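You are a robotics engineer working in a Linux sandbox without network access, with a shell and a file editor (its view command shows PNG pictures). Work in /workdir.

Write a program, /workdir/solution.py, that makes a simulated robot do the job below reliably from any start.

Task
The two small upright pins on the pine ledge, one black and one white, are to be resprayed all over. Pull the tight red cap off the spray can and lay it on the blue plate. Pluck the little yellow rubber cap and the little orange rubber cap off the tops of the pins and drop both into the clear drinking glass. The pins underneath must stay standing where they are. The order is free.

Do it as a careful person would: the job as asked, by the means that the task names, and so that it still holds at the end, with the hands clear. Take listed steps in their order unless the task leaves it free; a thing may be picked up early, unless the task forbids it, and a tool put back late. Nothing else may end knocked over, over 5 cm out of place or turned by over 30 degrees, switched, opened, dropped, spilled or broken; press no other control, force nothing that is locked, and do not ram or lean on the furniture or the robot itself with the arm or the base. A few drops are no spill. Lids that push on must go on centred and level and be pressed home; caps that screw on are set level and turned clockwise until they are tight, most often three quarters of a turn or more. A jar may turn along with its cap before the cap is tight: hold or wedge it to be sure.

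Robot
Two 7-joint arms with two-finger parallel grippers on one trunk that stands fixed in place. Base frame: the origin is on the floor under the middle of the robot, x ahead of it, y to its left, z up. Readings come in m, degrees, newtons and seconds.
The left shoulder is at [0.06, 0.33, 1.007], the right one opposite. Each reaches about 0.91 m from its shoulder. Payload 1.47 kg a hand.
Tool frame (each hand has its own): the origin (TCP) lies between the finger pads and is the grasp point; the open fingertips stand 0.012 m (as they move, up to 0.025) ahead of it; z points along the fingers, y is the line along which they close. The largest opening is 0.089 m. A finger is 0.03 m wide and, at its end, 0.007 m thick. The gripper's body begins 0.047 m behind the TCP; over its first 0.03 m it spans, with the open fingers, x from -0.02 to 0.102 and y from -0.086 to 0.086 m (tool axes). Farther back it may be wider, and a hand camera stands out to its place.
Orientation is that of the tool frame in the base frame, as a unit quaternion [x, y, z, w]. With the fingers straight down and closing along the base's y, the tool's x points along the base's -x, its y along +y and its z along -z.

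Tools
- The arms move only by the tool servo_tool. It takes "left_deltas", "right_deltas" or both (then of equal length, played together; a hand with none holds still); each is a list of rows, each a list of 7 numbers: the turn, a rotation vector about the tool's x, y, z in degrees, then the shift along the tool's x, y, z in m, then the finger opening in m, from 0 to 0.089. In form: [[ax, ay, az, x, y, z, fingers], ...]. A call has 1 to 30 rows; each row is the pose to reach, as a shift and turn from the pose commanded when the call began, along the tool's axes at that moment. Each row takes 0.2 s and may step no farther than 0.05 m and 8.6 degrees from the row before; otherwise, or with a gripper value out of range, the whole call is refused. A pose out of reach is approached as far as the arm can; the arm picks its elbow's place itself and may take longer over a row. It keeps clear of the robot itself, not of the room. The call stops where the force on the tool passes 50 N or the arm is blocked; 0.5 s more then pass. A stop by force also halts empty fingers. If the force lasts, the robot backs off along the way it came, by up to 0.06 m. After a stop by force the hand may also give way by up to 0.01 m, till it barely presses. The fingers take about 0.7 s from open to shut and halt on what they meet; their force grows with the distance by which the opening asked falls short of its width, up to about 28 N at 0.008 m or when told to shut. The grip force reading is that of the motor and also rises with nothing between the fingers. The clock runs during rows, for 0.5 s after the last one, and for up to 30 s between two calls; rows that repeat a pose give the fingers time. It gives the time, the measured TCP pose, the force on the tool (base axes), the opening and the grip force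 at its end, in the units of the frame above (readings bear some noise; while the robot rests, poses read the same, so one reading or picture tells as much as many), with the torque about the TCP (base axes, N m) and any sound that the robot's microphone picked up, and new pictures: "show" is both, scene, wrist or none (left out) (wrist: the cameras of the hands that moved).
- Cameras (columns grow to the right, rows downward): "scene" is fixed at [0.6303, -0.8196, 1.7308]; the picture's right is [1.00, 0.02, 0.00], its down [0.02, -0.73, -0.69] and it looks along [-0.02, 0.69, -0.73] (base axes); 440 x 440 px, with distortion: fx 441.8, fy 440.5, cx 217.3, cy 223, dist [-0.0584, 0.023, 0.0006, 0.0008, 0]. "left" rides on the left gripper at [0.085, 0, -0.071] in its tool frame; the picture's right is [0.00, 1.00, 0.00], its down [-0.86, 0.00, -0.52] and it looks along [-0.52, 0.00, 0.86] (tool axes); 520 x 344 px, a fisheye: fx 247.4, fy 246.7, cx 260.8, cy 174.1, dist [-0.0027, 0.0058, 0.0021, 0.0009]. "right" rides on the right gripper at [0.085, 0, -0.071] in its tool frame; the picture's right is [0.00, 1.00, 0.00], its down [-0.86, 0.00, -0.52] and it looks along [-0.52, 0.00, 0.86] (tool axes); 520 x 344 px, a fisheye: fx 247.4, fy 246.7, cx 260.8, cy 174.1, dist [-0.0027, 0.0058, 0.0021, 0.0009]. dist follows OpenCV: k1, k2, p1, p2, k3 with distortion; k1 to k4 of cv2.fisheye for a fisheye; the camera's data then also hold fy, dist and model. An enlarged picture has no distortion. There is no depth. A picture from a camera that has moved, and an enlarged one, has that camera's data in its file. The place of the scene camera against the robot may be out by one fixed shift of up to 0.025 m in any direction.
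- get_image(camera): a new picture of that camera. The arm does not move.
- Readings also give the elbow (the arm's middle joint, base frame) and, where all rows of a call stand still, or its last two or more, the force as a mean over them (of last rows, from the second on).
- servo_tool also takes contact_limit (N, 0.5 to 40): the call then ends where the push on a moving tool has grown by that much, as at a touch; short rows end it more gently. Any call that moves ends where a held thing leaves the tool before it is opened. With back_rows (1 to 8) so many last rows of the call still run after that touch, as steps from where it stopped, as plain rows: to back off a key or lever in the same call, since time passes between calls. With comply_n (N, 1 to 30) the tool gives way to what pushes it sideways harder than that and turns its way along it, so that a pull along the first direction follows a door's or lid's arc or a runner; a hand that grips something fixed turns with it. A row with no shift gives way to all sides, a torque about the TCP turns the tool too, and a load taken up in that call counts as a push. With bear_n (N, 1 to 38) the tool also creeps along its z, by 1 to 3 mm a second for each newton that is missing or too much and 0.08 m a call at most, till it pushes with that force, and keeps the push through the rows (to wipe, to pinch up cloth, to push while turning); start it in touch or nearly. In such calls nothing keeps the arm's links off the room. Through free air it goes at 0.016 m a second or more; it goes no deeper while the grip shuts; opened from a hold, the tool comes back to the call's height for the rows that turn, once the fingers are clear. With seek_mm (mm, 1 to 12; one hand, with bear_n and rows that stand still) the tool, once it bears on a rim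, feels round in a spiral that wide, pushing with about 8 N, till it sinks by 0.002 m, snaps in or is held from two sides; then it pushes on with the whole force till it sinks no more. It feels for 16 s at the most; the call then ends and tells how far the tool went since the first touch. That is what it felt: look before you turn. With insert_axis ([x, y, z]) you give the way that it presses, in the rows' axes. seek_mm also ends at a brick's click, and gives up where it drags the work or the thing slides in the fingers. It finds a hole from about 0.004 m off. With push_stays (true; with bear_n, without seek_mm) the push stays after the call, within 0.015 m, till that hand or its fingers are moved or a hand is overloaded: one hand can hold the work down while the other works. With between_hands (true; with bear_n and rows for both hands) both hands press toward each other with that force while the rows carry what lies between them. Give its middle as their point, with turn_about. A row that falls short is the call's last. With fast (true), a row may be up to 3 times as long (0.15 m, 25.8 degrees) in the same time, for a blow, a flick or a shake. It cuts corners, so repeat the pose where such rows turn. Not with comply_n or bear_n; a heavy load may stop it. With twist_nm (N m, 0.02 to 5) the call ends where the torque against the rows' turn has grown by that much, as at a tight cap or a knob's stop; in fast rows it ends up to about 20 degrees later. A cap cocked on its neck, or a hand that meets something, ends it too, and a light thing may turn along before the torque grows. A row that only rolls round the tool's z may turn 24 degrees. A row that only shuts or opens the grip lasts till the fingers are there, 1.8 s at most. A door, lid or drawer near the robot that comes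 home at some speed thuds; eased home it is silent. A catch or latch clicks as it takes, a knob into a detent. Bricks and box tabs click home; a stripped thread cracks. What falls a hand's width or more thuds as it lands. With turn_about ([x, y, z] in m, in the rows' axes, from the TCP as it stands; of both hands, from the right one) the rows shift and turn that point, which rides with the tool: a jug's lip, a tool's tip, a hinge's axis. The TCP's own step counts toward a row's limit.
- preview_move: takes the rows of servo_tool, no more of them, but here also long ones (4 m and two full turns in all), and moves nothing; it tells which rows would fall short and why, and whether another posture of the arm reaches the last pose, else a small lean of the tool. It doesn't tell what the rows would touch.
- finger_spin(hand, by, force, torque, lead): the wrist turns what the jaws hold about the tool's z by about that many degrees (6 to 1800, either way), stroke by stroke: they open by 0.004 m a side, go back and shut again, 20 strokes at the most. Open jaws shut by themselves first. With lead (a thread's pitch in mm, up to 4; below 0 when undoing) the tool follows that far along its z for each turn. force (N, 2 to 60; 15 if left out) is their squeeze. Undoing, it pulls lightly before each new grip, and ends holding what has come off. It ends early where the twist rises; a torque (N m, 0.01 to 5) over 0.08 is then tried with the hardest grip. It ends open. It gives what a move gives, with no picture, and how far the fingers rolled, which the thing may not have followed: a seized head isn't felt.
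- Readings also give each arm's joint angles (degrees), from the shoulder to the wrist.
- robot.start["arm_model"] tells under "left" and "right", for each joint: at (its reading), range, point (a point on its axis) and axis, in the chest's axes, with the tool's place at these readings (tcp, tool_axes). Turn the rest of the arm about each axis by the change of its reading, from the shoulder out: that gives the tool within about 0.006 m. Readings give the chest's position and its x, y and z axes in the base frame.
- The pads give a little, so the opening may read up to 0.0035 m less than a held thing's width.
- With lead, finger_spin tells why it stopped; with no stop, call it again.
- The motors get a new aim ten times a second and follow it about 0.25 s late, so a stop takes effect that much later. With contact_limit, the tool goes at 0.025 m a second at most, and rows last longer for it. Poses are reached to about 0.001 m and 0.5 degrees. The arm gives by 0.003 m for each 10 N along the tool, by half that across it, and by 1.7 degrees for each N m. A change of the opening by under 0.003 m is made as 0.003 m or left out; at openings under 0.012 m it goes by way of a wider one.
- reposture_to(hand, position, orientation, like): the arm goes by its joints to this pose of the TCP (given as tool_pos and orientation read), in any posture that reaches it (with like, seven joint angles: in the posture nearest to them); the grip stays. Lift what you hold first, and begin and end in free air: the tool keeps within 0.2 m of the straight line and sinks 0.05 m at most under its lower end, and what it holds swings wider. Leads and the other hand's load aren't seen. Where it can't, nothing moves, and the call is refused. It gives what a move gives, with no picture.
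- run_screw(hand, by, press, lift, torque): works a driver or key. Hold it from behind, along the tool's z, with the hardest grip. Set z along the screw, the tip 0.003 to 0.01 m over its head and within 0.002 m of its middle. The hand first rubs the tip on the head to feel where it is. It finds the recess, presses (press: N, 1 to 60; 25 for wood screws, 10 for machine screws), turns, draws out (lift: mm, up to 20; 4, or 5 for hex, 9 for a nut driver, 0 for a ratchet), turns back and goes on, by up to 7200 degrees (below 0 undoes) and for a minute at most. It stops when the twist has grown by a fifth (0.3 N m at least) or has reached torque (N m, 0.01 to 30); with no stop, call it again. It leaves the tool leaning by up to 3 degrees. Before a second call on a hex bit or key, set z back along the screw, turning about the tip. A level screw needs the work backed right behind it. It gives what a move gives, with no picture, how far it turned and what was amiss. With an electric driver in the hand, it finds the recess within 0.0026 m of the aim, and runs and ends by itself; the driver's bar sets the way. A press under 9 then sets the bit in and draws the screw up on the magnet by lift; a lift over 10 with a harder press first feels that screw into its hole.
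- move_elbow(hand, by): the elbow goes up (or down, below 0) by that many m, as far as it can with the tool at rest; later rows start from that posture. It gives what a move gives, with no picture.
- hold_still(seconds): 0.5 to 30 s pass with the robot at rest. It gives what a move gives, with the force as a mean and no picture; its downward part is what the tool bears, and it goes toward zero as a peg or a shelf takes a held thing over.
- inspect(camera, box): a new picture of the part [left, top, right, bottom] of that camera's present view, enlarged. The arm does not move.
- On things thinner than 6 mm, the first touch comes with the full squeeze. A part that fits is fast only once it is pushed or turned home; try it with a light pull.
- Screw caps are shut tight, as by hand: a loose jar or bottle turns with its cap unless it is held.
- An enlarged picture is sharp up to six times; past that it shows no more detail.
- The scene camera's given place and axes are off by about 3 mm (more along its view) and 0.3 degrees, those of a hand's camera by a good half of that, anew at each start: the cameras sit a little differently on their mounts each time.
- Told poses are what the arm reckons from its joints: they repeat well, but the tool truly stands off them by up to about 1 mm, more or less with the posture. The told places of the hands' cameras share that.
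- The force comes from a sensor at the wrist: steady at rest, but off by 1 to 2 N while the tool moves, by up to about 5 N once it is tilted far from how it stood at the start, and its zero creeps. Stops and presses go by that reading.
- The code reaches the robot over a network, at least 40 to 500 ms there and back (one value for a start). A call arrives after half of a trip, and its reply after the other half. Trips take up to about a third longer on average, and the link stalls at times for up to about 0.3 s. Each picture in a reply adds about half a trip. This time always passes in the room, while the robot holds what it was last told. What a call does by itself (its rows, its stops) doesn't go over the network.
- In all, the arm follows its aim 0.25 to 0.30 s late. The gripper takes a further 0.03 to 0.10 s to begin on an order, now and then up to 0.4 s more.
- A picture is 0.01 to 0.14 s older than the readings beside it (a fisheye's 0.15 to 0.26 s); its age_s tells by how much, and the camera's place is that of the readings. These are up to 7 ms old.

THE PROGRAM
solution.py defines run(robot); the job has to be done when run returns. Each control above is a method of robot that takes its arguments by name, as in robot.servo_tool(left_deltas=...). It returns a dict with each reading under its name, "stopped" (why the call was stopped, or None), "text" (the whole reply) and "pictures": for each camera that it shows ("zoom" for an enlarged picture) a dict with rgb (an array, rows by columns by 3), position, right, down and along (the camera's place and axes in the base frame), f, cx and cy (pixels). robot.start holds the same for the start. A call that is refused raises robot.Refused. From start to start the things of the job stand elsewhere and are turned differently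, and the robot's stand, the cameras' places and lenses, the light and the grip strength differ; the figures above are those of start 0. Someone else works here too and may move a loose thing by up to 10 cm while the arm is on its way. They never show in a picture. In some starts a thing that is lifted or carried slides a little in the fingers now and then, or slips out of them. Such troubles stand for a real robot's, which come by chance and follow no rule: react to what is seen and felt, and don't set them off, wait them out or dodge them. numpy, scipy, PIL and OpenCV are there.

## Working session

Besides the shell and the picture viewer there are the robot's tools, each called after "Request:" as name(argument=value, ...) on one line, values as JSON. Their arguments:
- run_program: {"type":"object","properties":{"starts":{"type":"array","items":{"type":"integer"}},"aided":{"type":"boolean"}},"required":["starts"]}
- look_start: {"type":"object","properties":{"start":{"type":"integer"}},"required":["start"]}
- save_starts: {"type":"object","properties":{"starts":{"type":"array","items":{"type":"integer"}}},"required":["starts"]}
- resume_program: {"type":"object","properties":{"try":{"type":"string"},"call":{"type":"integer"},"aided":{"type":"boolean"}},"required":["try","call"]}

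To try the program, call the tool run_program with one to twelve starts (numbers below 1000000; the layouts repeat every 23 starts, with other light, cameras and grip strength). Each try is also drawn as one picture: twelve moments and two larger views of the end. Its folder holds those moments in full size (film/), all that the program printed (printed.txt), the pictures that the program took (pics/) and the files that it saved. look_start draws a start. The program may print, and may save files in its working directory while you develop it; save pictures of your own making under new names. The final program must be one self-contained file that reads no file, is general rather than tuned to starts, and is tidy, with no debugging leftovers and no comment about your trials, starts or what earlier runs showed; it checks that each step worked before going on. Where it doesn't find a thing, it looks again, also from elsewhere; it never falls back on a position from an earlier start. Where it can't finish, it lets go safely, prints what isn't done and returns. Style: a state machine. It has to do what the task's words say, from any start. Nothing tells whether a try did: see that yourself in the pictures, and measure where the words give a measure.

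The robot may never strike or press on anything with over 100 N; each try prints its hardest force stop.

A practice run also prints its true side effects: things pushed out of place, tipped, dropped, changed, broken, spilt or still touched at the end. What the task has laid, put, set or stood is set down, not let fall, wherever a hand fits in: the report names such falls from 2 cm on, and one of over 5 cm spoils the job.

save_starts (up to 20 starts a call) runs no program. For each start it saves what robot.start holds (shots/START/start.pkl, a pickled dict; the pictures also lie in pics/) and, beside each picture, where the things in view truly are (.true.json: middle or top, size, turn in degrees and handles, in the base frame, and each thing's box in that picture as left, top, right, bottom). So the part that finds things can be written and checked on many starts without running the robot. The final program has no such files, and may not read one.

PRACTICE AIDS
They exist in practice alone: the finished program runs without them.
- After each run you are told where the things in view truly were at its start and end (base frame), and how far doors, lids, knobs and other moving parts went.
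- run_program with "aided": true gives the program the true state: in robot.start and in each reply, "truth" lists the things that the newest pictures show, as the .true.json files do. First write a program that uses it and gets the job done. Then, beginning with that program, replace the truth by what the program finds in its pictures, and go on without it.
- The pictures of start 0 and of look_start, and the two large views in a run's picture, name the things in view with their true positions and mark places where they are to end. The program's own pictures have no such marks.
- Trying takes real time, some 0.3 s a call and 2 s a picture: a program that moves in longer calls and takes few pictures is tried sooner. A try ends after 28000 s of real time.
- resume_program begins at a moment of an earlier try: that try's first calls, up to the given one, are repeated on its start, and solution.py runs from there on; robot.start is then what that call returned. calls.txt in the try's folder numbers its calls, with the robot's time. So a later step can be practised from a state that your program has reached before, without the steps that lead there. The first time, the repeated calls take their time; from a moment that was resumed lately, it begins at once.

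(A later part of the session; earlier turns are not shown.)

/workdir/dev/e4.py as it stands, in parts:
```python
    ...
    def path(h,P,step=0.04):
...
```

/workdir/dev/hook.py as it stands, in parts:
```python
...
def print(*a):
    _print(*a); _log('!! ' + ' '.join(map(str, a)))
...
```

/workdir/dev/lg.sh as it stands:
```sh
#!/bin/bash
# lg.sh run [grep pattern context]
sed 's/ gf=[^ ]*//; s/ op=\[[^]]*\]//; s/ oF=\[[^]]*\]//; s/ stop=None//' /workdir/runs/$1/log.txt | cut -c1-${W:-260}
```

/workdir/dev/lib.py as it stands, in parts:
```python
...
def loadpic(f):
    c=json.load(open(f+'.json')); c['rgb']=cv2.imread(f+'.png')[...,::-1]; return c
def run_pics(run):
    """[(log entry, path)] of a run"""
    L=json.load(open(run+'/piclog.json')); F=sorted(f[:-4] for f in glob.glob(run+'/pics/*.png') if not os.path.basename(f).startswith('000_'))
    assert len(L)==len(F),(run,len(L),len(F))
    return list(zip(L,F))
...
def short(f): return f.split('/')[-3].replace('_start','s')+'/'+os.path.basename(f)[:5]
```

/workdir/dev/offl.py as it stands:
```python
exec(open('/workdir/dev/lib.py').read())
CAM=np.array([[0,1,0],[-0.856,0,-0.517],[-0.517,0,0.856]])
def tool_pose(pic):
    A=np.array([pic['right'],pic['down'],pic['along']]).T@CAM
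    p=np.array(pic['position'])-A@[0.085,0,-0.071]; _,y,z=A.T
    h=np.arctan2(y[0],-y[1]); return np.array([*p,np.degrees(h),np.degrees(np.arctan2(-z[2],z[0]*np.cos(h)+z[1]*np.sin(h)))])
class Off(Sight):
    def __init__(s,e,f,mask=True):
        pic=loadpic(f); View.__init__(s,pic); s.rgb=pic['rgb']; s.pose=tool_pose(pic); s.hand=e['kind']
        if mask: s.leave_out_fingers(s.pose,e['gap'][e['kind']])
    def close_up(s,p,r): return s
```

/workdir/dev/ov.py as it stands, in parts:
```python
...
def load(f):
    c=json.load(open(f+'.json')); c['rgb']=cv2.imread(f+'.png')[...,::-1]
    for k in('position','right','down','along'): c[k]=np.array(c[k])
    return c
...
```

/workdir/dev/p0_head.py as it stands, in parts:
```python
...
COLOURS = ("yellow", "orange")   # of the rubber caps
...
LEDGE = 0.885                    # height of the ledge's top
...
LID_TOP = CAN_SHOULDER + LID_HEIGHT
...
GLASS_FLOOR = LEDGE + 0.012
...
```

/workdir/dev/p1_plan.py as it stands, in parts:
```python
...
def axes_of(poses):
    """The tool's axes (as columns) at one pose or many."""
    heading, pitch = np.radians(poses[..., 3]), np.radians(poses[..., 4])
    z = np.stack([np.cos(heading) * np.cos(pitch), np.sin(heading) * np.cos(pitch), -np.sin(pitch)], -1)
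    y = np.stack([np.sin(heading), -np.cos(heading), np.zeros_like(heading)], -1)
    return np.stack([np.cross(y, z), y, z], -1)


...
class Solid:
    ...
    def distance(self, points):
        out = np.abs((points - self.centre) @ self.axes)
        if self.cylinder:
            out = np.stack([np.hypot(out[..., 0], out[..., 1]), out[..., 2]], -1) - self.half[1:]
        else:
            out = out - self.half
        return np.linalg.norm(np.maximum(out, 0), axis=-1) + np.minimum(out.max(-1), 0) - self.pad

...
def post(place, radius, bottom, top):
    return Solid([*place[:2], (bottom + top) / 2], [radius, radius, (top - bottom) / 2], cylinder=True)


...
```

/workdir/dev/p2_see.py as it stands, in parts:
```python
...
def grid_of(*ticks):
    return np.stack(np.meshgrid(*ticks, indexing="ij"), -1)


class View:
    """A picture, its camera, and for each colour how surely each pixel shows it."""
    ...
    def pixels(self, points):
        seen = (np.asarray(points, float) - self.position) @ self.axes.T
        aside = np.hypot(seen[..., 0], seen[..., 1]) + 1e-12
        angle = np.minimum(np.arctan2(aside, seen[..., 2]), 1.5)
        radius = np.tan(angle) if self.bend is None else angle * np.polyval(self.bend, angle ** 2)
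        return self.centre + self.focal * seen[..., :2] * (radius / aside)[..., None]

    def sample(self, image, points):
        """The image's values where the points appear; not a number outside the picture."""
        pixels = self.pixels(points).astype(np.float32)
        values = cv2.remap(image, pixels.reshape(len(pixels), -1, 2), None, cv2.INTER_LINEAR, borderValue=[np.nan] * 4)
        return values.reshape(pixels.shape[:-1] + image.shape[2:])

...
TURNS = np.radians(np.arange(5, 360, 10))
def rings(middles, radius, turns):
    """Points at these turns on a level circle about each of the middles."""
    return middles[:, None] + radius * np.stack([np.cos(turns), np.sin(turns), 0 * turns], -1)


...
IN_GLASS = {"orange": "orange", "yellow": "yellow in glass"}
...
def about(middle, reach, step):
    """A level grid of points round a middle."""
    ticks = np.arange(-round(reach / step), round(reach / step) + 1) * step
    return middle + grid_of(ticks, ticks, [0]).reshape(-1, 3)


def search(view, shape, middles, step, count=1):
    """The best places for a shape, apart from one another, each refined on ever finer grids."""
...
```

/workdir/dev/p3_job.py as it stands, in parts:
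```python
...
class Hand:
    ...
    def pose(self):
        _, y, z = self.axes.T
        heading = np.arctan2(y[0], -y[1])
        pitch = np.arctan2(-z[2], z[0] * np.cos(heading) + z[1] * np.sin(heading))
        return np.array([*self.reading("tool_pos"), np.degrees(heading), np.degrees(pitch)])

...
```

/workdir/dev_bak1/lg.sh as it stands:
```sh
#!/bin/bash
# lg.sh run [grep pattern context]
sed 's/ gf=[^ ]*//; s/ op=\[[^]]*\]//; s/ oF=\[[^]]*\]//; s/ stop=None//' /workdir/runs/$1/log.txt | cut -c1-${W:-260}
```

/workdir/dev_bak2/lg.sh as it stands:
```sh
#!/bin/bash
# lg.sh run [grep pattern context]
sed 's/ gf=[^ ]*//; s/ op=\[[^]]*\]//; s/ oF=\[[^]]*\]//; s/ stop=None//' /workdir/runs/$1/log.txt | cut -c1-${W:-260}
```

```bash
cd /workdir && ls runs | tr '\n' ' '; df -h . | tail -1; W=200 dev/lg.sh 015_start124 2>/dev/null | head -120
```

```text
003_start0 004_start0 005_start0 006_start0 007_start2 007_start8 007_start9 008_start0 009_start101 009_start102 009_start103 009_start104 009_start105 009_start106 010_start2 010_start3 011_start101 011_start103 011_start107 011_start108 011_start109 011_start110 012_start107 012_start108 012_start109 013_start107 013_start111 013_start112 013_start113 013_start114 013_start115 013_start116 013_start117 013_start118 013_start119 013_start120 013_start121 014_start107 015_start107 015_start112 015_start118 015_start122 015_start123 015_start124 015_start125 015_start126 015_start127 015_start128 015_start129 015_start130 /dev/vda        252G  2.2G   79G   3% /
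== wake task=ledge t=0 #0
  #1 t=6.4 right n=29 p=[ 0.4503 -0.27    1.27  ] F=[-0.1, 0.1, 0.1] gap=0.0888 q=[15, -2, -6, 67, 0, 115, -1]
  #2 t=7.2 right n=1 p=[ 0.4502 -0.2697  1.2701] F=[0.0, 0.1, 0.0] gap=0.0888 q=[15, -2, -6, 67, 0, 115, -1]
  #3 t=9.5 reposture_to right q=[-36, 18, 66, 51, -19, 120, 9] elbow=[0.1762, -0.3561, 1.2802]
  #4 t=11.1 move_elbow right q=[-34, 41, 114, 46, -59, 136, 27] elbow=[0.2319, -0.3879, 1.243]
  #5 t=13.9 right n=11 p=[ 0.4598 -0.2201  1.2303] F=[-2.7, -0.2, 1.7] gap=0.0888 q=[-73, 76, 150, 132, -86, 93, 59]
  #6 t=20.3 left n=29 p=[0.45 0.27 1.27] F=[0.2, -0.1, 0.1] gap=0.0888 q=[18, -2, -8, 67, 0, 115, -1]
  #7 t=21.1 left n=1 p=[0.4499 0.27   1.2702] F=[-0.1, 0.1, 0.0] gap=0.0888 q=[18, -2, -8, 67, 0, 115, -1]
  #8 t=23.6 reposture_to left q=[-35, 18, 66, 50, -19, 121, 9] elbow=[0.1781, 0.3551, 1.2791]
  #9 t=25.2 move_elbow left q=[-34, 41, 114, 46, -59, 136, 27] elbow=[0.2319, 0.3881, 1.243]
  #10 t=28.0 left n=11 p=[0.4601 0.2399 1.2295] F=[-0.5, 0.8, -1.0] gap=0.0888 q=[-72, 88, 150, 133, -84, 90, 42]
== measure_ledge task=ledge t=28 #10
== survey task=ledge t=28 #12
  #14 t=30.1 right n=5 p=[ 0.3659 -0.2205  1.2292] F=[-2.0, -0.3, 1.8] gap=0.0888 q=[-77, 77, 164, 139, -74, 99, 64]
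  #16 t=31.8 left n=5 p=[0.3657 0.2403 1.2299] F=[-0.5, 0.7, -0.8] gap=0.0888 q=[-77, 89, 163, 140, -72, 95, 48]
   see#17 right can: [0.6276 0.1002] err=[-0.4 -2.8] s=[0.76]
   see#17 right plate: [ 0.7459 -0.1092] err=[ 2.9 -0.2] s=[0.84]
   see#18 right glass: [0.7733 0.1373] err=[3.3 0.3] s=[0.11, 0.7]
   see#19 right yellow cap: [0.5703 0.027 ] err=[ 0.3 -1. ] z=0.925/0.925 s=[0.67, 0.96, 0.87]
   see#20 right orange cap: [ 0.5697 -0.0533] err=[-0.3 -1.3] z=0.925/0.925 s=[0.78, 0.98, 0.72]
== choose task=survey t=32 #20
== pluck_cap task=yellow cap t=32 #20
  #21 t=35.3 right n=2 p=[ 0.3661 -0.2203  1.2293] F=[-2.4, -0.2, 1.8] gap=0.0444 q=[-77, 77, 164, 139, -74, 99, 64]
  #23 t=39.0 right n=15 p=[ 0.5105 -0.0122  0.992 ] F=[-2.1, -0.1, 2.1] gap=0.0444 q=[-50, 79, 108, 132, -106, 67, 56]
  #24 t=40.0 right n=2 p=[ 0.513  -0.0136  0.9938] F=[-2.1, 0.0, 2.1] gap=0.0444 q=[-50, 80, 108, 132, -106, 68, 56]
   glance#25 plate: [ 0.7435 -0.1098] err=[ 0.5 -0.8] s=[0.84]
   see#25 right yellow cap: [0.5693 0.0273] err=[-0.7 -0.7] z=0.925/0.925 s=[0.59]
  #26 t=43.3 right n=6 p=[0.5423 0.0088 0.9545] F=[-2.1, -0.2, 2.4] gap=0.0444 q=[-44, 80, 100, 127, -113, 64, 57]
   glance#27 plate: [ 0.7433 -0.1099] err=[ 0.3 -0.9] s=[0.63]
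   see#27 right yellow cap: [0.569  0.0287] err=[-1.   0.7] z=0.925/0.925 s=[0.59]
  #28 t=45.9 right n=5 p=[0.5634 0.0241 0.9288] F=[-2.1, -0.2, 2.2] gap=0.0444 q=[-40, 82, 96, 122, -116, 62, 57]
   at yellow cap: right [ 0.5634  0.0241  0.9288 35.0241 44.7531]
  #29 t=47.8 right n=2 p=[0.5634 0.0241 0.9289] F=[-2.0, -0.1, 2.3] gap=0.022 q=[-40, 82, 96, 122, -116, 62, 57]
  #30 t=50.0 right n=8 p=[0.5639 0.0241 0.9596] F=[-2.2, -0.1, 2.3] gap=0.022 q=[-40, 80, 100, 121, -112, 64, 55]
== drop_cap task=yellow cap t=50 #30
  #32 t=55.3 right n=19 p=[0.7505 0.0755 1.0235] F=[-3.5, -0.2, 4.4] gap=0.022 q=[-16, 102, 110, 72, -76, 35, -32]
   see#33 right glass: [0.7707 0.138 ] err=[0.7 1. ] s=[0.35]
  #35 t=57.5 right n=5 p=[0.7683 0.1301 1.0101] F=[-3.4, -0.4, 4.5] gap=0.022 q=[-3, 101, 113, 56, -74, 34, -38]
  #36 t=58.7 right n=2 p=[0.7684 0.1299 1.01  ] F=[-3.2, -0.3, 4.4] gap=0.0436 q=[-3, 101, 113, 56, -74, 34, -38]
== survey task=yellow cap t=59 #36
  #37 t=60.5 right n=6 p=[0.7475 0.0758 1.025 ] F=[-3.2, -0.2, 4.5] gap=0.0436 q=[-17, 102, 110, 73, -76, 34, -31]
  #39 t=65.6 right n=22 p=[ 0.3648 -0.2203  1.23  ] F=[-2.3, -0.2, 1.7] gap=0.0436 q=[-86, 74, 164, 140, -70, 91, 62]
   see#40 right can: [0.6276 0.1002] err=[-0.4 -2.8] s=[0.77]
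   see#40 right plate: [ 0.7433 -0.1099] err=[ 0.3 -0.9] s=[0.84]
   see#42 right glass: [0.7707 0.138 ] err=[0.7 1. ] s=[0.07, 0.04, 0.67]
   see#45 right yellow cap: in glass s=[0.46, 0.19, 0.5, 0.19]
   see#46 right orange cap: [ 0.57   -0.0533] err=[ 0.  -1.3] z=0.925/0.925 s=[0.78, 0.99]
== choose task=survey t=66 #46
== pluck_cap task=orange cap t=66 #46
  #48 t=71.4 right n=14 p=[ 0.5034 -0.0905  0.9857] F=[-2.3, 0.0, 2.5] gap=0.0436 q=[-68, 76, 108, 144, -110, 60, 62]
   glance#49 plate: [ 0.7445 -0.1092] err=[ 1.5 -0.2] s=[0.7]
   see#49 right orange cap: [ 0.57   -0.0517] err=[0.  0.3] z=0.925/0.925 s=[0.84]
  #50 t=74.7 right n=6 p=[ 0.5386 -0.0684  0.9512] F=[-2.4, 0.2, 2.6] gap=0.0436 q=[-60, 76, 100, 138, -117, 58, 65]
   glance#51 plate: [ 0.743  -0.1096] err=[ 0.  -0.6] s=[0.74]
   see#51 right orange cap: [ 0.5697 -0.0523] err=[-0.3 -0.3] z=0.925/0.925 s=[0.84]
  #52 t=77.3 right n=4 p=[ 0.5632 -0.0556  0.9287] F=[-2.4, -0.2, 2.1] gap=0.0436 q=[-55, 77, 95, 133, -122, 56, 66]
   at orange cap: right [ 0.5632 -0.0556  0.9287 28.3305 39.8154]
  #53 t=78.7 right n=2 p=[ 0.5632 -0.0557  0.9287] F=[-2.3, -0.1, 2.3] gap=0.0216 q=[-56, 77, 95, 133, -122, 56, 65]
  #54 t=80.9 right n=8 p=[ 0.5636 -0.056   0.9594] F=[-2.5, 0.0, 2.1] gap=0.0216 q=[-56, 76, 99, 132, -116, 57, 62]
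== drop_cap task=orange cap t=81 #54
  #56 t=86.5 right n=20 p=[0.748  0.075  1.0254] F=[-3.3, 0.1, 4.7] gap=0.0216 q=[-18, 99, 105, 73, -71, 31, -33]
   see#57 right glass: [0.771  0.1387] err=[1.  1.7] s=[0.35]
  #59 t=88.9 right n=6 p=[0.7678 0.1316 1.0101] F=[-3.1, 0.2, 4.8] gap=0.0216 q=[-4, 98, 108, 56, -68, 32, -39]
  #60 t=90.1 right n=2 p=[0.768  0.1313 1.0102] F=[-3.1, -0.3, 4.9] gap=0.0436 q=[-4, 98, 108, 56, -68, 32, -39]
== survey task=orange cap t=90 #60
  #61 t=91.9 right n=6 p=[0.7471 0.0774 1.0256] F=[-3.1, -0.2, 4.9] gap=0.0436 q=[-18, 99, 106, 73, -72, 32, -32]
  #63 t=97.0 right n=22 p=[ 0.3663 -0.2206  1.2316] F=[-2.4, -0.3, 1.8] gap=0.0436 q=[-95, 72, 164, 140, -66, 84, 59]
   see#64 right can: [0.6276 0.1002] err=[-0.4 -2.8] s=[0.76]
   see#64 right plate: [ 0.743  -0.1096] err=[ 0.  -0.6] s=[0.83]
   see#65 right glass: [0.771  0.1387] err=[1.  1.7] s=[0.13, 0.69]
   see#69 right orange cap: [0.7873 0.3583] err=[ -3.7 221.3] z=0.895/0.907 BIGERR s=[0.6, 0.38, 0.24, 0.64, 0.31, 0.37]
== choose task=survey t=97 #69
== pluck_cap task=orange cap t=97 #69
  #70 t=100.5 left n=2 p=[0.3657 0.2403 1.2299] F=[-0.5, 0.5, -1.0] gap=0.0444 q=[-77, 89, 163, 140, -72, 95, 48]
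  #72 t=105.1 left n=19 p=[0.7394 0.3272 0.9953] F=[-0.1, -0.2, 0.1] gap=0.0444 q=[-47, 74, 102, 91, -108, 94, 75]
   see#73 left orange cap: NOT FOUND s=[0.0, 0.0]
  #75 t=107.0 left n=4 p=[0.7101 0.3093 1.0447] F=[0.0, -0.2, 0.0] gap=0.0444 q=[-48, 70, 107, 93, -104, 99, 76]
   glance#76 glass: [0.7693 0.14  ] err=[-0.7  3. ] s=[0.62]
   see#76 left orange cap: NOT FOUND s=[0.0, 0.0]
  #78 t=108.8 left n=4 p=[0.6808 0.2904 1.0938] F=[0.0, -0.2, 0.1] gap=0.0444 q=[-47, 66, 112, 93, -100, 104, 77]
   glance#79 glass: [0.7697 0.1403] err=[-0.3  3.3] s=[0.76]
   see#79 left orange cap: NOT FOUND s=[0.0, 0.0]
!! orange cap: the orange cap is not to be seen
== recover task=orange cap t=109 #79
== survey task=orange cap t=109 #79
  #81 t=112.8 left n=15 p=[0.366  0.2409 1.2307] F=[-0.5, 0.6, -1.1] gap=0.0444 q=[-71, 91, 164, 140, -74, 100, 49]
   see#82 right can: [0.6276 0.1002] err=[-0.4 -2.8] s=[0.75]
   see#82 right plate: [ 0.743  -0.1096] err=[ 0.  -0.6] s=[0.83]
   see#83 right glass: [0.7697 0.1403] err=[-0.3  3.3] s=[0.09, 0.67]
   see#86 right orange cap: [0.788 0.359] err=[ -3. 222.] z=0.895/0.907 BIGERR s=[0.62, 0.38, 0.31, 0.61, 0.37]
== choose task=survey t=113 #86
== pluck_cap task=orange cap t=113 #86
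  #88 t=119.0 left n=20 p=[0.7392 0.3299 0.9935] F=[0.0, 0.1, 0.1] gap=0.0444 q=[-46, 79, 106, 92, -113, 98, 74]
   see#89 left orange cap: NOT FOUND s=[0.0, 0.0]
  #91 t=120.9 left n=4 p=[0.71   0.3108 1.043 ] F=[0.2, -0.1, 0.2] gap=0.0444 q=[-46, 75, 111, 94, -109, 104, 75]
   glance#92 glass: [0.769  0.1397] err=[-1.   2.7] s=[0.62]
   see#92 left orange cap: NOT FOUND s=[0.0, 0.0]
  #94 t=122.7 left n=4 p=[0.6812 0.2931 1.0918] F=[0.2, -0.2, 0.1] gap=0.0444 q=[-45, 71, 116, 94, -105, 108, 76]
   glance#95 glass: [0.7697 0.1403] err=[-0.3  3.3] s=[0.76]
   see#95 left orange cap: NOT FOUND s=[0.0, 0.0]
!! orange cap: the orange cap is not to be seen
== recover task=orange cap t=123 #95
== survey task=orange cap t=123 #95
  #97 t=126.7 left n=15 p=[0.366  0.2404 1.2294] F=[-0.5, 0.5, -1.1] gap=0.0444 q=[-66, 92, 166, 140, -77, 104, 50]
   see#98 right can: [0.6276 0.1002] err=[-0.4 -2.8] s=[0.75]
   see#98 right plate: [ 0.743  -0.1096] err=[ 0.  -0.6] s=[0.83]
   see#99 right glass: [0.7697 0.1403] err=[-0.3  3.3] s=[0.11, 0.67]
   see#102 right orange cap: [0.7883 0.3593] err=[ -2.7 222.3] z=0.895/0.907 BIGERR s=[0.62, 0.38, 0.3, 0.62, 0.38]
== choose task=survey t=127 #102
== pluck_cap task=orange cap t=127 #102
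  #104 t=132.8 left n=20 p=[0.7392 0.3293 0.9938] F=[0.1, -0.3, 0.3] gap=0.0444 q=[-45, 84, 110, 92, -118, 102, 72]
   see#105 left orange cap: NOT FOUND s=[0.0, 0.0]
  #107 t=134.6 left n=4 p=[0.71   0.3106 1.0435] F=[0.0, -0.2, 0.2] gap=0.0444 q=[-44, 80, 115, 94, -114, 108, 74]
   glance#108 glass: [0.769  0.1407] err=[-1.   3.7] s=[0.61]
   see#108 left orange cap: NOT FOUND s=[0.0, 0.0]
  #110 t=136.4 left n=4 p=[0.6815 0.2924 1.0923] F=[0.1, -0.2, 0.1] gap=0.0444 q=[-43, 75, 119, 93, -110, 113, 75]
   glance#111 glass: [0.7693 0.1397] err=[-0.7  2.7] s=[0.75]
   see#111 left orange cap: NOT FOUND s=[0.0, 0.0]
!! orange cap: the orange cap is not to be seen
== recover task=orange cap t=136 #111
```

```bash
cd /workdir && cat dev/pick.py dev/t_ing.py; grep -h "glass: NOT FOUND" runs/015*/log.txt | wc -l; for r in runs/015*; do grep -H "glass: NOT FOUND" $r/log.txt | cut -c1-130; done; python3 dev/pick.py /tmp/a.png 3 1.0 015s124:18 015s124:33 015s124:76 015s124:45 015s124:65 015s124:57
```

```text
"""pick.py out cols scale RUN:call ..."""
import sys; exec(open('/workdir/dev/lib.py').read())
out,cols,sc=sys.argv[1],int(sys.argv[2]),float(sys.argv[3]); ims=[]
for a in sys.argv[4:]:
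    run,n=a.split(':'); run=glob.glob('/workdir/runs/'+run.replace('s','_start'))[0]
    e,f=[(e,f) for e,f in run_pics(run) if e['n']==int(n)][0]
    ims.append(label(cv2.resize(loadpic(f)['rgb'],None,fx=sc,fy=sc,interpolation=cv2.INTER_CUBIC),a))
save(ims,out,cols)
__name__='x'
exec(open('/workdir/dev/t_obs.py').read())
ims=[]
for run in sorted(glob.glob('/workdir/runs/0*_start*')):
    if not os.path.exists(run+'/piclog.json'): continue
    for e,f,known,by in truths(run):
        caps=[np.array(t['centre']) for t in known.get('masking cap',[])]
        if e['kind']!='zoom' or 'tumbler' not in known: continue
        g=np.array(known['tumbler'][0]['centre']); floor=np.array([*g[:2],0.907])
        k=sum(np.linalg.norm(c[:2]-g[:2])<0.04 for c in caps)
        v=View(loadpic(f)); p=v.pixels(floor)
        if k==2 and (p>100).all() and (p<480).all():
            p=np.clip(p,90,430).astype(int); sl=np.s_[p[1]-90:p[1]+90,p[0]-90:p[0]+90]
            ims+=[label(loadpic(f)['rgb'][sl],short(f)),np.repeat((v.colours['yellow in glass'][sl]*255).astype(np.uint8)[...,None],3,2)]; print([c.round(3).tolist() for c in caps-floor]); break
save(ims,'/workdir/pics/m1.png',8)
17
runs/015_start112/log.txt:   see#20 right glass: NOT FOUND s=[0.09, 0.02, 0.13, -0.01]
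runs/015_start112/log.txt:   see#26 left glass: NOT FOUND s=[0.17, 0.19, 0.16, 0.1]
runs/015_start112/log.txt:   see#44 right glass: NOT FOUND s=[0.14]
runs/015_start112/log.txt:   see#54 right glass: NOT FOUND s=[-0.0]
runs/015_start112/log.txt:   see#60 left glass: NOT FOUND s=[0.08, -0.06]
runs/015_start112/log.txt:   see#77 right glass: NOT FOUND s=[0.11]
runs/015_start112/log.txt:   see#87 right glass: NOT FOUND s=[0.06]
runs/015_start112/log.txt:   see#120 right glass: NOT FOUND s=[0.05]
runs/015_start112/log.txt:   see#164 right glass: NOT FOUND s=[0.02]
runs/015_start112/log.txt:   see#197 right glass: NOT FOUND s=[0.02]
runs/015_start122/log.txt:   see#32 right glass: NOT FOUND s=[0.11]
runs/015_start122/log.txt:   see#58 right glass: NOT FOUND s=[0.09]
runs/015_start122/log.txt:   see#102 right glass: NOT FOUND s=[0.05]
runs/015_start125/log.txt:   see#20 right glass: NOT FOUND s=[0.15, 0.13, 0.11, 0.15]
runs/015_start127/log.txt:   see#32 right glass: NOT FOUND s=[0.1]
runs/015_start127/log.txt:   see#59 right glass: NOT FOUND s=[0.15]
runs/015_start129/log.txt:   see#56 right glass: NOT FOUND s=[0.19]
```

View /tmp/a.png

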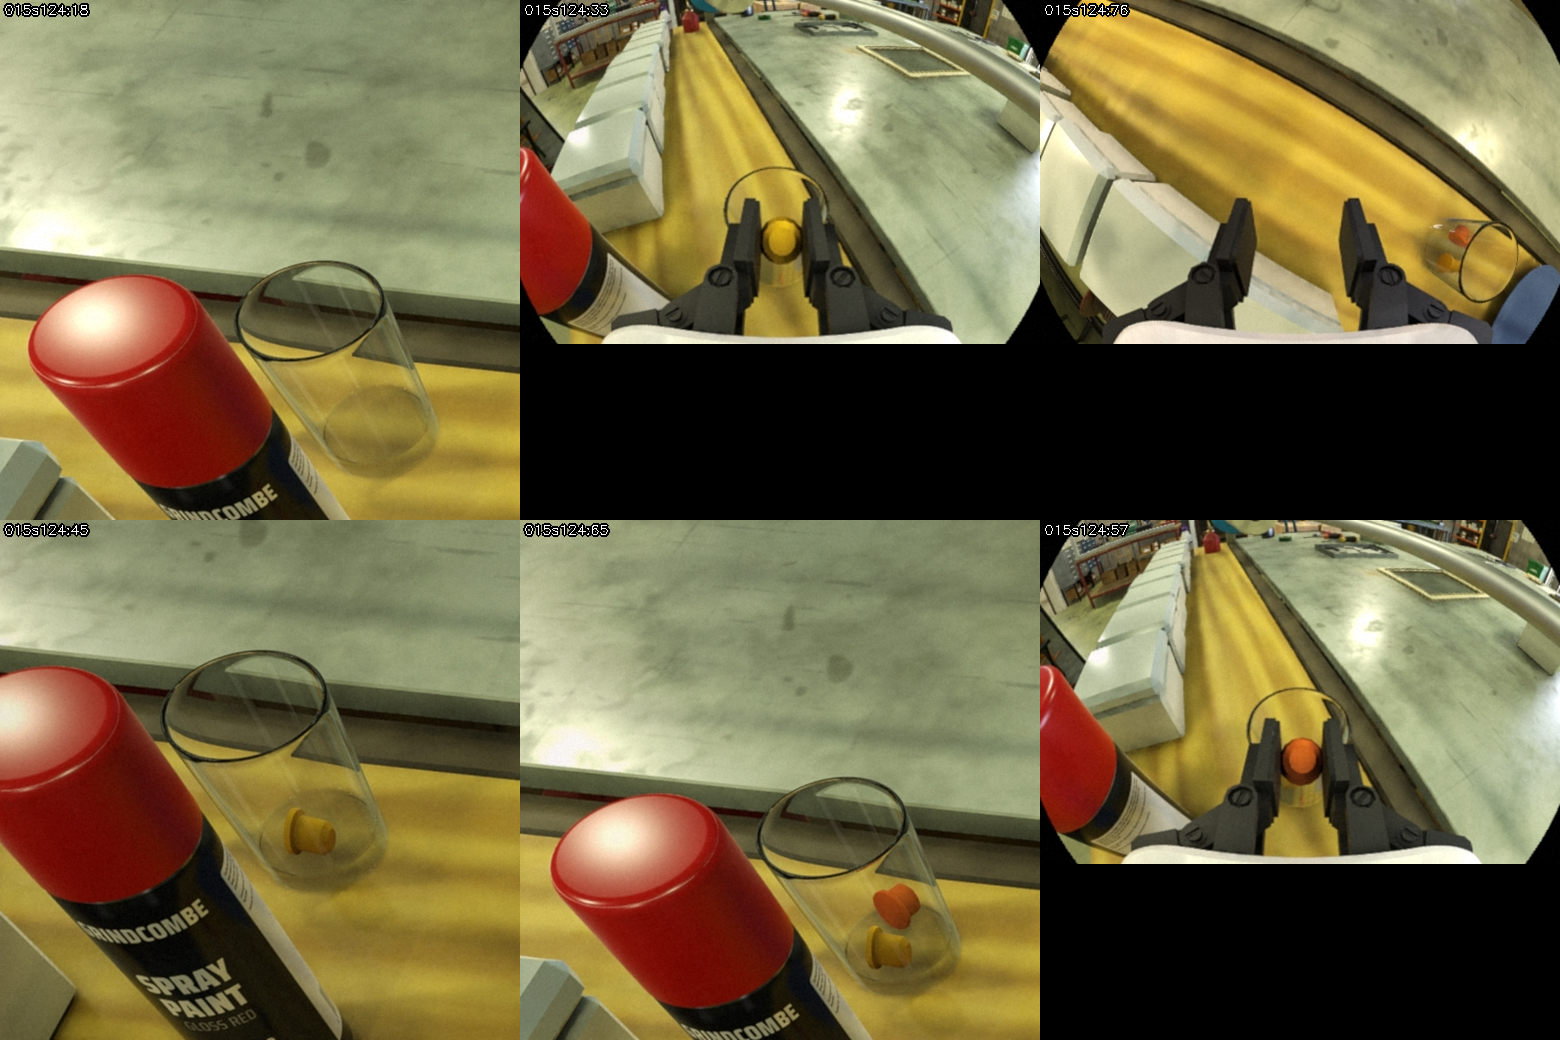

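```bash
cd /workdir && ls runs/015_start124; cat runs/015_start124/printed.txt | head -20; python3 - <<'E'
import glob,json,numpy as np,re
for run in sorted(glob.glob('/workdir/runs/015*')):
    L=json.load(open(run+'/piclog.json'))
    first={};last={}
    for e in L:
        for t in e['truth'] or []:
            if 'pin' in t['name']:
                c=np.array(t['centre']); k=None
                for kk in first:
                    if np.linalg.norm(first[kk]-c)<0.03:k=kk
                if k is None: k=len(first); first[k]=c
                last[k]=c
    lines=open(run+'/log.txt').read().split('\n'); errs=[]
    for i,l in enumerate(lines):
        if l.startswith('   at ') and ' cap' in l:
            h=float(l.split('[')[1].split(']')[0].split()[3])
            s=[x for x in lines[:i] if 'see#' in x and ' cap:' in x][-1]
            m=re.search(r'err=\[(.*?)\]',s); e=np.array(m.group(1).split(),float)
            lat=np.array([np.sin(np.radians(h)),-np.cos(np.radians(h))])
            errs.append((round(float(e@lat),1),round(float(e@[-lat[1],lat[0]]),1)))
    print(run[-3:],[np.round((last[k]-first[k])[:2]*1000,1).tolist() for k in first],errs)
E
```

```text
calls.txt
film
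film.png
log.txt
piclog.json
pics
printed.txt
solution.py
orange cap: the orange cap is not to be seen
orange cap: the orange cap is not to be seen
orange cap: the orange cap is not to be seen
orange cap: the orange cap is not to be seen
orange cap: the orange cap is not to be seen
orange cap: the orange cap is not to be seen
PULL peak 15.3
Done.
107 [[-1.0, 2.0], [-1.0, 3.0]] [(-0.4, 1.9), (-0.9, 2.2)]
112 [[0.0, 1.0], [0.0, 0.0]] [(-3.0, -2.6), (-2.5, -1.4)]
118 [[0.0, 0.0], [0.0, 1.0]] [(1.5, 0.0), (-1.1, -1.0)]
122 [[0.0, 1.0], [0.0, 0.0]] [(-1.1, -2.5), (-0.2, -1.0)]
123 [[0.0, 0.0], [0.0, 0.0]] [(1.7, 0.6), (1.2, 0.3)]
124 [[0.0, 0.0], [0.0, 0.0]] [(-1.1, -0.4), (0.1, -0.4)]
125 [[0.0, 0.0], [0.0, 0.0]] [(-0.6, -1.6), (-0.1, -1.3)]
126 [[-1.0, 1.0], [0.0, 1.0]] [(-2.3, -3.0), (-1.6, -1.9)]
127 [[0.0, 1.0], [0.0, 1.0]] [(-1.0, -2.8), (-0.4, -1.6)]
128 [[0.0, -2.0], [0.0, -1.0]] [(1.9, -1.9), (1.6, -1.0)]
129 [[-2.0, 3.0], [0.0, 1.0]] [(-4.8, -2.1), (-2.7, -2.2)]
130 [[0.0, 0.0], [0.0, 0.0]] [(-0.4, -1.2), (-0.0, -0.3)]
```

```bash
cd /workdir && python3 - <<'E'
import glob,json,numpy as np,re
for run in sorted(glob.glob('/workdir/runs/015*')):
    lines=open(run+'/log.txt').read().split('\n'); errs=[]
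    for i,l in enumerate(lines):
        if l.startswith('   at ') and ' cap' in l:
            p=np.array(l.split('[')[1].split(']')[0].split(),float); h=p[3]
            s=[x for x in lines[:i] if 'see#' in x and ' cap:' in x][-1]
            est=np.array(re.search(r'cap: \[(.*?)\]',s).group(1).split(),float)
            e=np.array(re.search(r'err=\[(.*?)\]',s).group(1).split(),float)
            lat=np.array([np.sin(np.radians(h)),-np.cos(np.radians(h))])
            errs.append((l.split()[3][0],'arr',round(float((p[:2]-est)@lat*1000),1),'see',round(float(e@lat),1)))
    print(run[-3:],errs)
E
python3 dev/pick.py /tmp/a.png 2 1.5 015s107:27 015s129:27 2>&1 | tail -1; grep -n "see#.*cap" runs/015_start107/log.txt | head -5;  grep -n "see#.*cap" runs/015_start129/log.txt | head -5
```

```text
107 [('r', 'arr', -0.3, 'see', -0.4), ('r', 'arr', -0.6, 'see', -0.9)]
112 [('r', 'arr', -0.1, 'see', -3.0), ('r', 'arr', -0.3, 'see', -2.5)]
118 [('r', 'arr', -1.0, 'see', 1.5), ('r', 'arr', -0.5, 'see', -1.1)]
122 [('r', 'arr', -0.5, 'see', -1.1), ('r', 'arr', 0.1, 'see', -0.2)]
123 [('r', 'arr', 0.0, 'see', 1.7), ('r', 'arr', -0.7, 'see', 1.2)]
124 [('r', 'arr', 0.6, 'see', -1.1), ('r', 'arr', -0.2, 'see', 0.1)]
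125 [('r', 'arr', 0.0, 'see', -0.6), ('r', 'arr', -0.5, 'see', -0.1)]
126 [('r', 'arr', 0.5, 'see', -2.3), ('r', 'arr', 0.3, 'see', -1.6)]
127 [('r', 'arr', 0.1, 'see', -1.0), ('r', 'arr', -0.8, 'see', -0.4)]
128 [('r', 'arr', 0.2, 'see', 1.9), ('r', 'arr', -0.4, 'see', 1.6)]
129 [('r', 'arr', -0.1, 'see', -4.8), ('r', 'arr', 0.0, 'see', -2.7)]
130 [('r', 'arr', 0.8, 'see', -0.4), ('r', 'arr', -0.1, 'see', -0.0)]
IndexError: list index out of range
17:   see#15 right yellow cap: [ 0.6713 -0.144 ] err=[1.3 2. ] z=0.925/0.925 s=[0.8, 0.92, 0.66]
18:   see#16 right orange cap: [ 0.672  -0.2243] err=[2.  1.7] z=0.925/0.925 s=[0.9, 1.0, 0.66]
24:   see#20 right yellow cap: [ 0.6713 -0.1443] err=[1.3 1.7] z=0.925/0.925 s=[0.65]
27:   see#22 right yellow cap: [ 0.6717 -0.145 ] err=[1.7 1. ] z=0.925/0.925 s=[0.6]
44:   see#39 right yellow cap: in glass s=[0.38, 0.16, 0.49, 0.11]
21:   see#21 right yellow cap: [0.7167 0.005 ] err=[-3.3  2. ] z=0.925/0.925 s=[0.86, 0.98, 0.83]
22:   see#22 right orange cap: [ 0.717 -0.075] err=[-3.  2.] z=0.925/0.925 s=[0.87, 1.0, 0.67]
27:   see#26 right yellow cap: [0.717 0.005] err=[-3.  2.] z=0.925/0.925 s=[0.61]
29:   see#28 right yellow cap: [0.716  0.0063] err=[-4.   3.3] z=0.925/0.925 s=[0.45]
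46:   see#44 right yellow cap: in glass s=[0.61, 0.74, 0.07]
```

```bash
cd /workdir && cat > dev/t_mid.py <<'E'
exec(open('/workdir/dev/offl.py').read())
import re
def offset(v,pose,gap):
    ys=np.arange(-0.07,0.0701,0.0005)
    pts=grid_of([0],ys,np.arange(-0.03,0.02,0.002))[0]
    edges=np.diff(np.nan_to_num(v.sample(v.light,pose[:3]+pts@axes_of(pose).T)),axis=0)
    edges=np.tanh(edges/0.15)
    shifts=np.arange(-24,25)
    fit=[-(edges*np.roll(edges[::-1],s,0)).sum() for s in shifts]
    return shifts[np.argmax(fit)]*0.25
for run in sorted(glob.glob('/workdir/runs/015*')+glob.glob('/workdir/runs/013*')):
    o={'left':[],'right':[]}
    for e,f in run_pics(run):
        if e['kind']=='zoom': continue
        v=Off(e,f,False); o[e['kind']].append(offset(v,v.pose,0))
    lines=open(run+'/log.txt').read().split('\n'); errs=[]
    for i,l in enumerate(lines):
        if l.startswith('   at ') and ' cap' in l:
            p=np.array(l.split('[')[1].split(']')[0].split(),float); h=p[3]
            s=[x for x in lines[:i] if 'see#' in x and ' cap:' in x][-1]
            e=np.array(re.search(r'err=\[(.*?)\]',s).group(1).split(),float)
            errs.append(round(float(e@[np.sin(np.radians(h)),-np.cos(np.radians(h))]),1))
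    print(run[-12:],errs,'R',np.median(o['right']),np.array(o['right'][:10]),'L',np.array(o['left'][:4]))
E
python3 dev/t_mid.py
```

```text
013_start107 [-1.4, -0.9] R -3.75 [-3.75 -3.5  -3.75 -3.5  -3.5  -3.75 -3.75 -3.5  -3.5  -3.75] L [1.75 1.75 1.75 1.75]
013_start111 [-0.2, 1.2] R 1.75 [2.   2.   1.75 1.75 1.75 1.75 1.75 1.75 1.75 1.75] L [-0.75 -0.75 -0.75 -0.75]
013_start112 [-3.0, -2.5] R -0.75 [-0.5  -0.75 -0.75 -0.75 -0.75 -0.75 -0.75 -0.75 -0.75 -0.75] L [1.75 1.75 1.75 1.75]
013_start113 [-0.6, 0.8] R -0.125 [-0.25 -0.25  0.    0.    0.   -0.25  0.    0.    0.   -0.25] L [2.25 2.   2.25 2.25]
013_start114 [-0.5, -0.3] R 0.0 [0.25 0.25 0.   0.   0.   0.   0.   0.   0.   0.  ] L [-0.75 -0.75 -0.75 -0.75]
013_start115 [-1.0, -0.2] R -0.5 [-0.25 -0.25 -0.5  -0.5  -0.5  -0.5  -0.5  -0.5  -0.5  -0.5 ] L [-2.   -1.75 -1.5  -2.  ]
013_start116 [2.1, 2.0] R 2.5 [2.75 2.75 2.5  2.25 2.25 2.5  2.5  2.5  2.25 2.5 ] L [-1.5  -1.5  -1.25]
013_start117 [0.2, 0.4] R 0.25 [0.25 0.25 0.25 0.   0.25 0.25 0.25 0.25 0.25 0.25] L [-1.25 -1.25 -1.   -1.  ]
013_start118 [-0.7] R 0.0 [ 0.    0.   -0.25  0.   -0.25 -0.25  0.   -0.25  0.    0.  ] L [-0.25 -0.25 -0.25 -0.25]
013_start119 [-1.1, -1.7] R -1.25 [-1.25 -1.25 -1.25 -1.25 -1.   -1.   -1.25 -1.25 -1.25 -1.  ] L [-1.   -0.75 -0.75 -0.75]
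013_start120 [-2.9, -4.4] R -0.25 [ 0.   -0.25 -0.25 -0.25 -0.25 -0.25 -0.25 -0.25 -0.25 -0.25] L [1.   0.75 0.75 1.  ]
013_start121 [-1.6, -1.8] R -1.25 [-1.25 -1.25 -1.25 -1.25 -1.25 -1.25 -1.25 -1.25 -1.25 -1.25] L [-0.5 -0.5 -0.5 -0.5]
015_start107 [-0.4, -0.9] R -3.75 [-3.5  -3.5  -3.75 -3.5  -3.5  -3.75 -3.75 -3.5  -3.5  -3.75] L [1.75 1.75 1.75 1.75]
015_start112 [-3.0, -2.5] R -0.75 [-0.75 -0.75 -1.   -0.75 -0.75 -0.75 -0.75 -0.75 -0.75 -0.75] L [1.75 2.   2.   2.  ]
015_start118 [1.5, -1.1] R 0.0 [ 0.    0.   -0.25  0.   -0.25  0.   -0.25  0.    0.   -0.25] L [-0.25 -0.25 -0.25  0.  ]
015_start122 [-1.1, -0.2] R -0.25 [ 0.    0.   -0.25 -0.25  0.   -0.25  0.   -0.25 -0.25  0.  ] L [-1.   -1.   -1.25 -1.  ]
015_start123 [1.7, 1.2] R 1.25 [1.25 1.25 1.25 1.25 1.   1.25 1.25 1.   1.25 1.25] L [ 0.   -0.25  0.    0.  ]
015_start124 [-1.1, 0.1] R 0.0 [0.   0.25 0.   0.   0.   0.25 0.   0.   0.   0.  ] L [-2. -2. -2. -2.]
015_start125 [-0.6, -0.1] R -0.25 [-0.25 -0.5  -0.5  -0.25 -0.25 -0.25 -0.25 -0.25 -0.25 -0.25] L [1.   1.25 1.25 1.  ]
015_start126 [-2.3, -1.6] R -0.75 [-0.75 -0.75 -1.   -0.75 -0.75 -1.   -1.   -0.75 -0.75 -1.  ] L [ 4.75 -0.75 -0.75 -0.75]
015_start127 [-1.0, -0.4] R -0.75 [-0.5  -0.75 -0.75 -0.75 -0.5  -0.5  -0.75 -0.75 -0.75 -0.5 ] L [ 0.    0.    0.   -0.25]
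015_start128 [1.9, 1.6] R 2.75 [2.75 2.75 2.5  2.5  2.5  2.75 2.75 2.5  2.5  2.75] L [-0.75 -1.   -1.  ]
015_start129 [-4.8, -2.7] R -2.25 [-2.5  -2.25 -2.25 -2.25 -2.25 -2.5  -2.25 -2.25 -2.25 -2.25] L [-0.25 -0.25 -0.25 -0.25]
015_start130 [-0.4, -0.0] R 0.5 [0.5 0.5 0.5 0.5 0.5 0.5 0.5 0.5 0.5 0.5] L [0.   0.25 0.   0.  ]
```

```bash
cd /workdir && cat > dev/t_ing2.py <<'E'
exec(open('/workdir/dev/offl.py').read())
out=collections.defaultdict(list)
for run in sorted(glob.glob('/workdir/runs/01[1-9]*')):
    if not os.path.exists(run+'/piclog.json'): continue
    by={}; drops=0; lines=open(run+'/log.txt').read().split('\n')
    ev=[]
    for i,l in enumerate(lines):
        if l.startswith('== survey') and i and [x for x in lines[:i] if x.startswith('==')][-1].startswith('== drop_cap'):
            ev.append((int(l.split('#')[1]),l.split('task=')[1].split()[0]))
    for e,f in run_pics(run):
        for t in e['truth'] or []: by[t['name']]=np.array(t['centre'])
        if e['kind']!='zoom' or 'tumbler' not in by or e['state']!='survey': continue
        floor=np.array([*by['tumbler'][:2],GLASS_FLOOR+0.01]); v=View(loadpic(f)); p=v.pixels(floor)
        if not((p>60).all() and (p<460).all()): continue
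        line=np.linspace(v.position,floor,50)
        if 'spray can' in by and post(by['spray can'],0.033,LEDGE,LID_TOP).distance(line).min()<0.005: continue
        patches=rings(about(floor,0.018,0.003),0.006,TURNS)
        for c in COLOURS:
            s=np.nan_to_num(v.sample(v.colours[IN_GLASS[c]],patches)).mean(1).max()
            out[c,any(n<e['n'] and k==c for n,k in ev)].append((round(float(s),2),short(f),e['n']))
for k,L in out.items():
    L.sort(reverse=not k[1]); print(k,len(L),L[:10])
E
python3 dev/t_ing2.py
```

```text
('yellow', False) 139 [(0.48, '015s128/023_z', 18), (0.43, '015s124/022_z', 18), (0.42, '015s125/029_z', 24), (0.41, '013s113/023_z', 18), (0.38, '013s112/307_z', 274), (0.37, '013s111/022_z', 18), (0.3, '013s112/266_z', 237), (0.29, '013s112/389_z', 350), (0.29, '013s112/149_z', 128), (0.29, '013s107/018_z', 14)]
('orange', False) 166 [(0.08, '015s107/046_z', 36), (0.07, '015s107/049_z', 39), (0.07, '013s117/023_z', 18), (0.06, '015s118/049_z', 40), (0.06, '015s118/022_z', 18), (0.06, '013s118/122_z', 104), (0.06, '013s118/080_z', 67), (0.06, '013s118/022_z', 18), (0.06, '013s117/051_z', 40), (0.06, '013s117/050_z', 39)]
('orange', True) 186 [(0.97, '015s128/079_z', 63), (0.97, '015s128/138_z', 112), (0.98, '015s128/082_z', 66), (1.0, '011s101/056_z', 44), (1.0, '011s101/079_z', 62), (1.0, '011s101/117_z', 93), (1.0, '011s103/044_z', 36), (1.0, '011s103/065_z', 53), (1.0, '011s103/086_z', 70), (1.0, '011s103/125_z', 102)]
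('yellow', True) 213 [(0.66, '013s116/116_z', 94), (0.67, '013s116/077_z', 62), (0.68, '013s116/074_z', 59), (0.78, '015s126/080_z', 65), (0.79, '015s126/173_z', 143), (0.8, '015s126/079_z', 64), (0.8, '015s126/120_z', 98), (0.8, '015s126/210_z', 176), (0.96, '015s123/080_z', 65), (0.97, '015s107/046_z', 36)]
```

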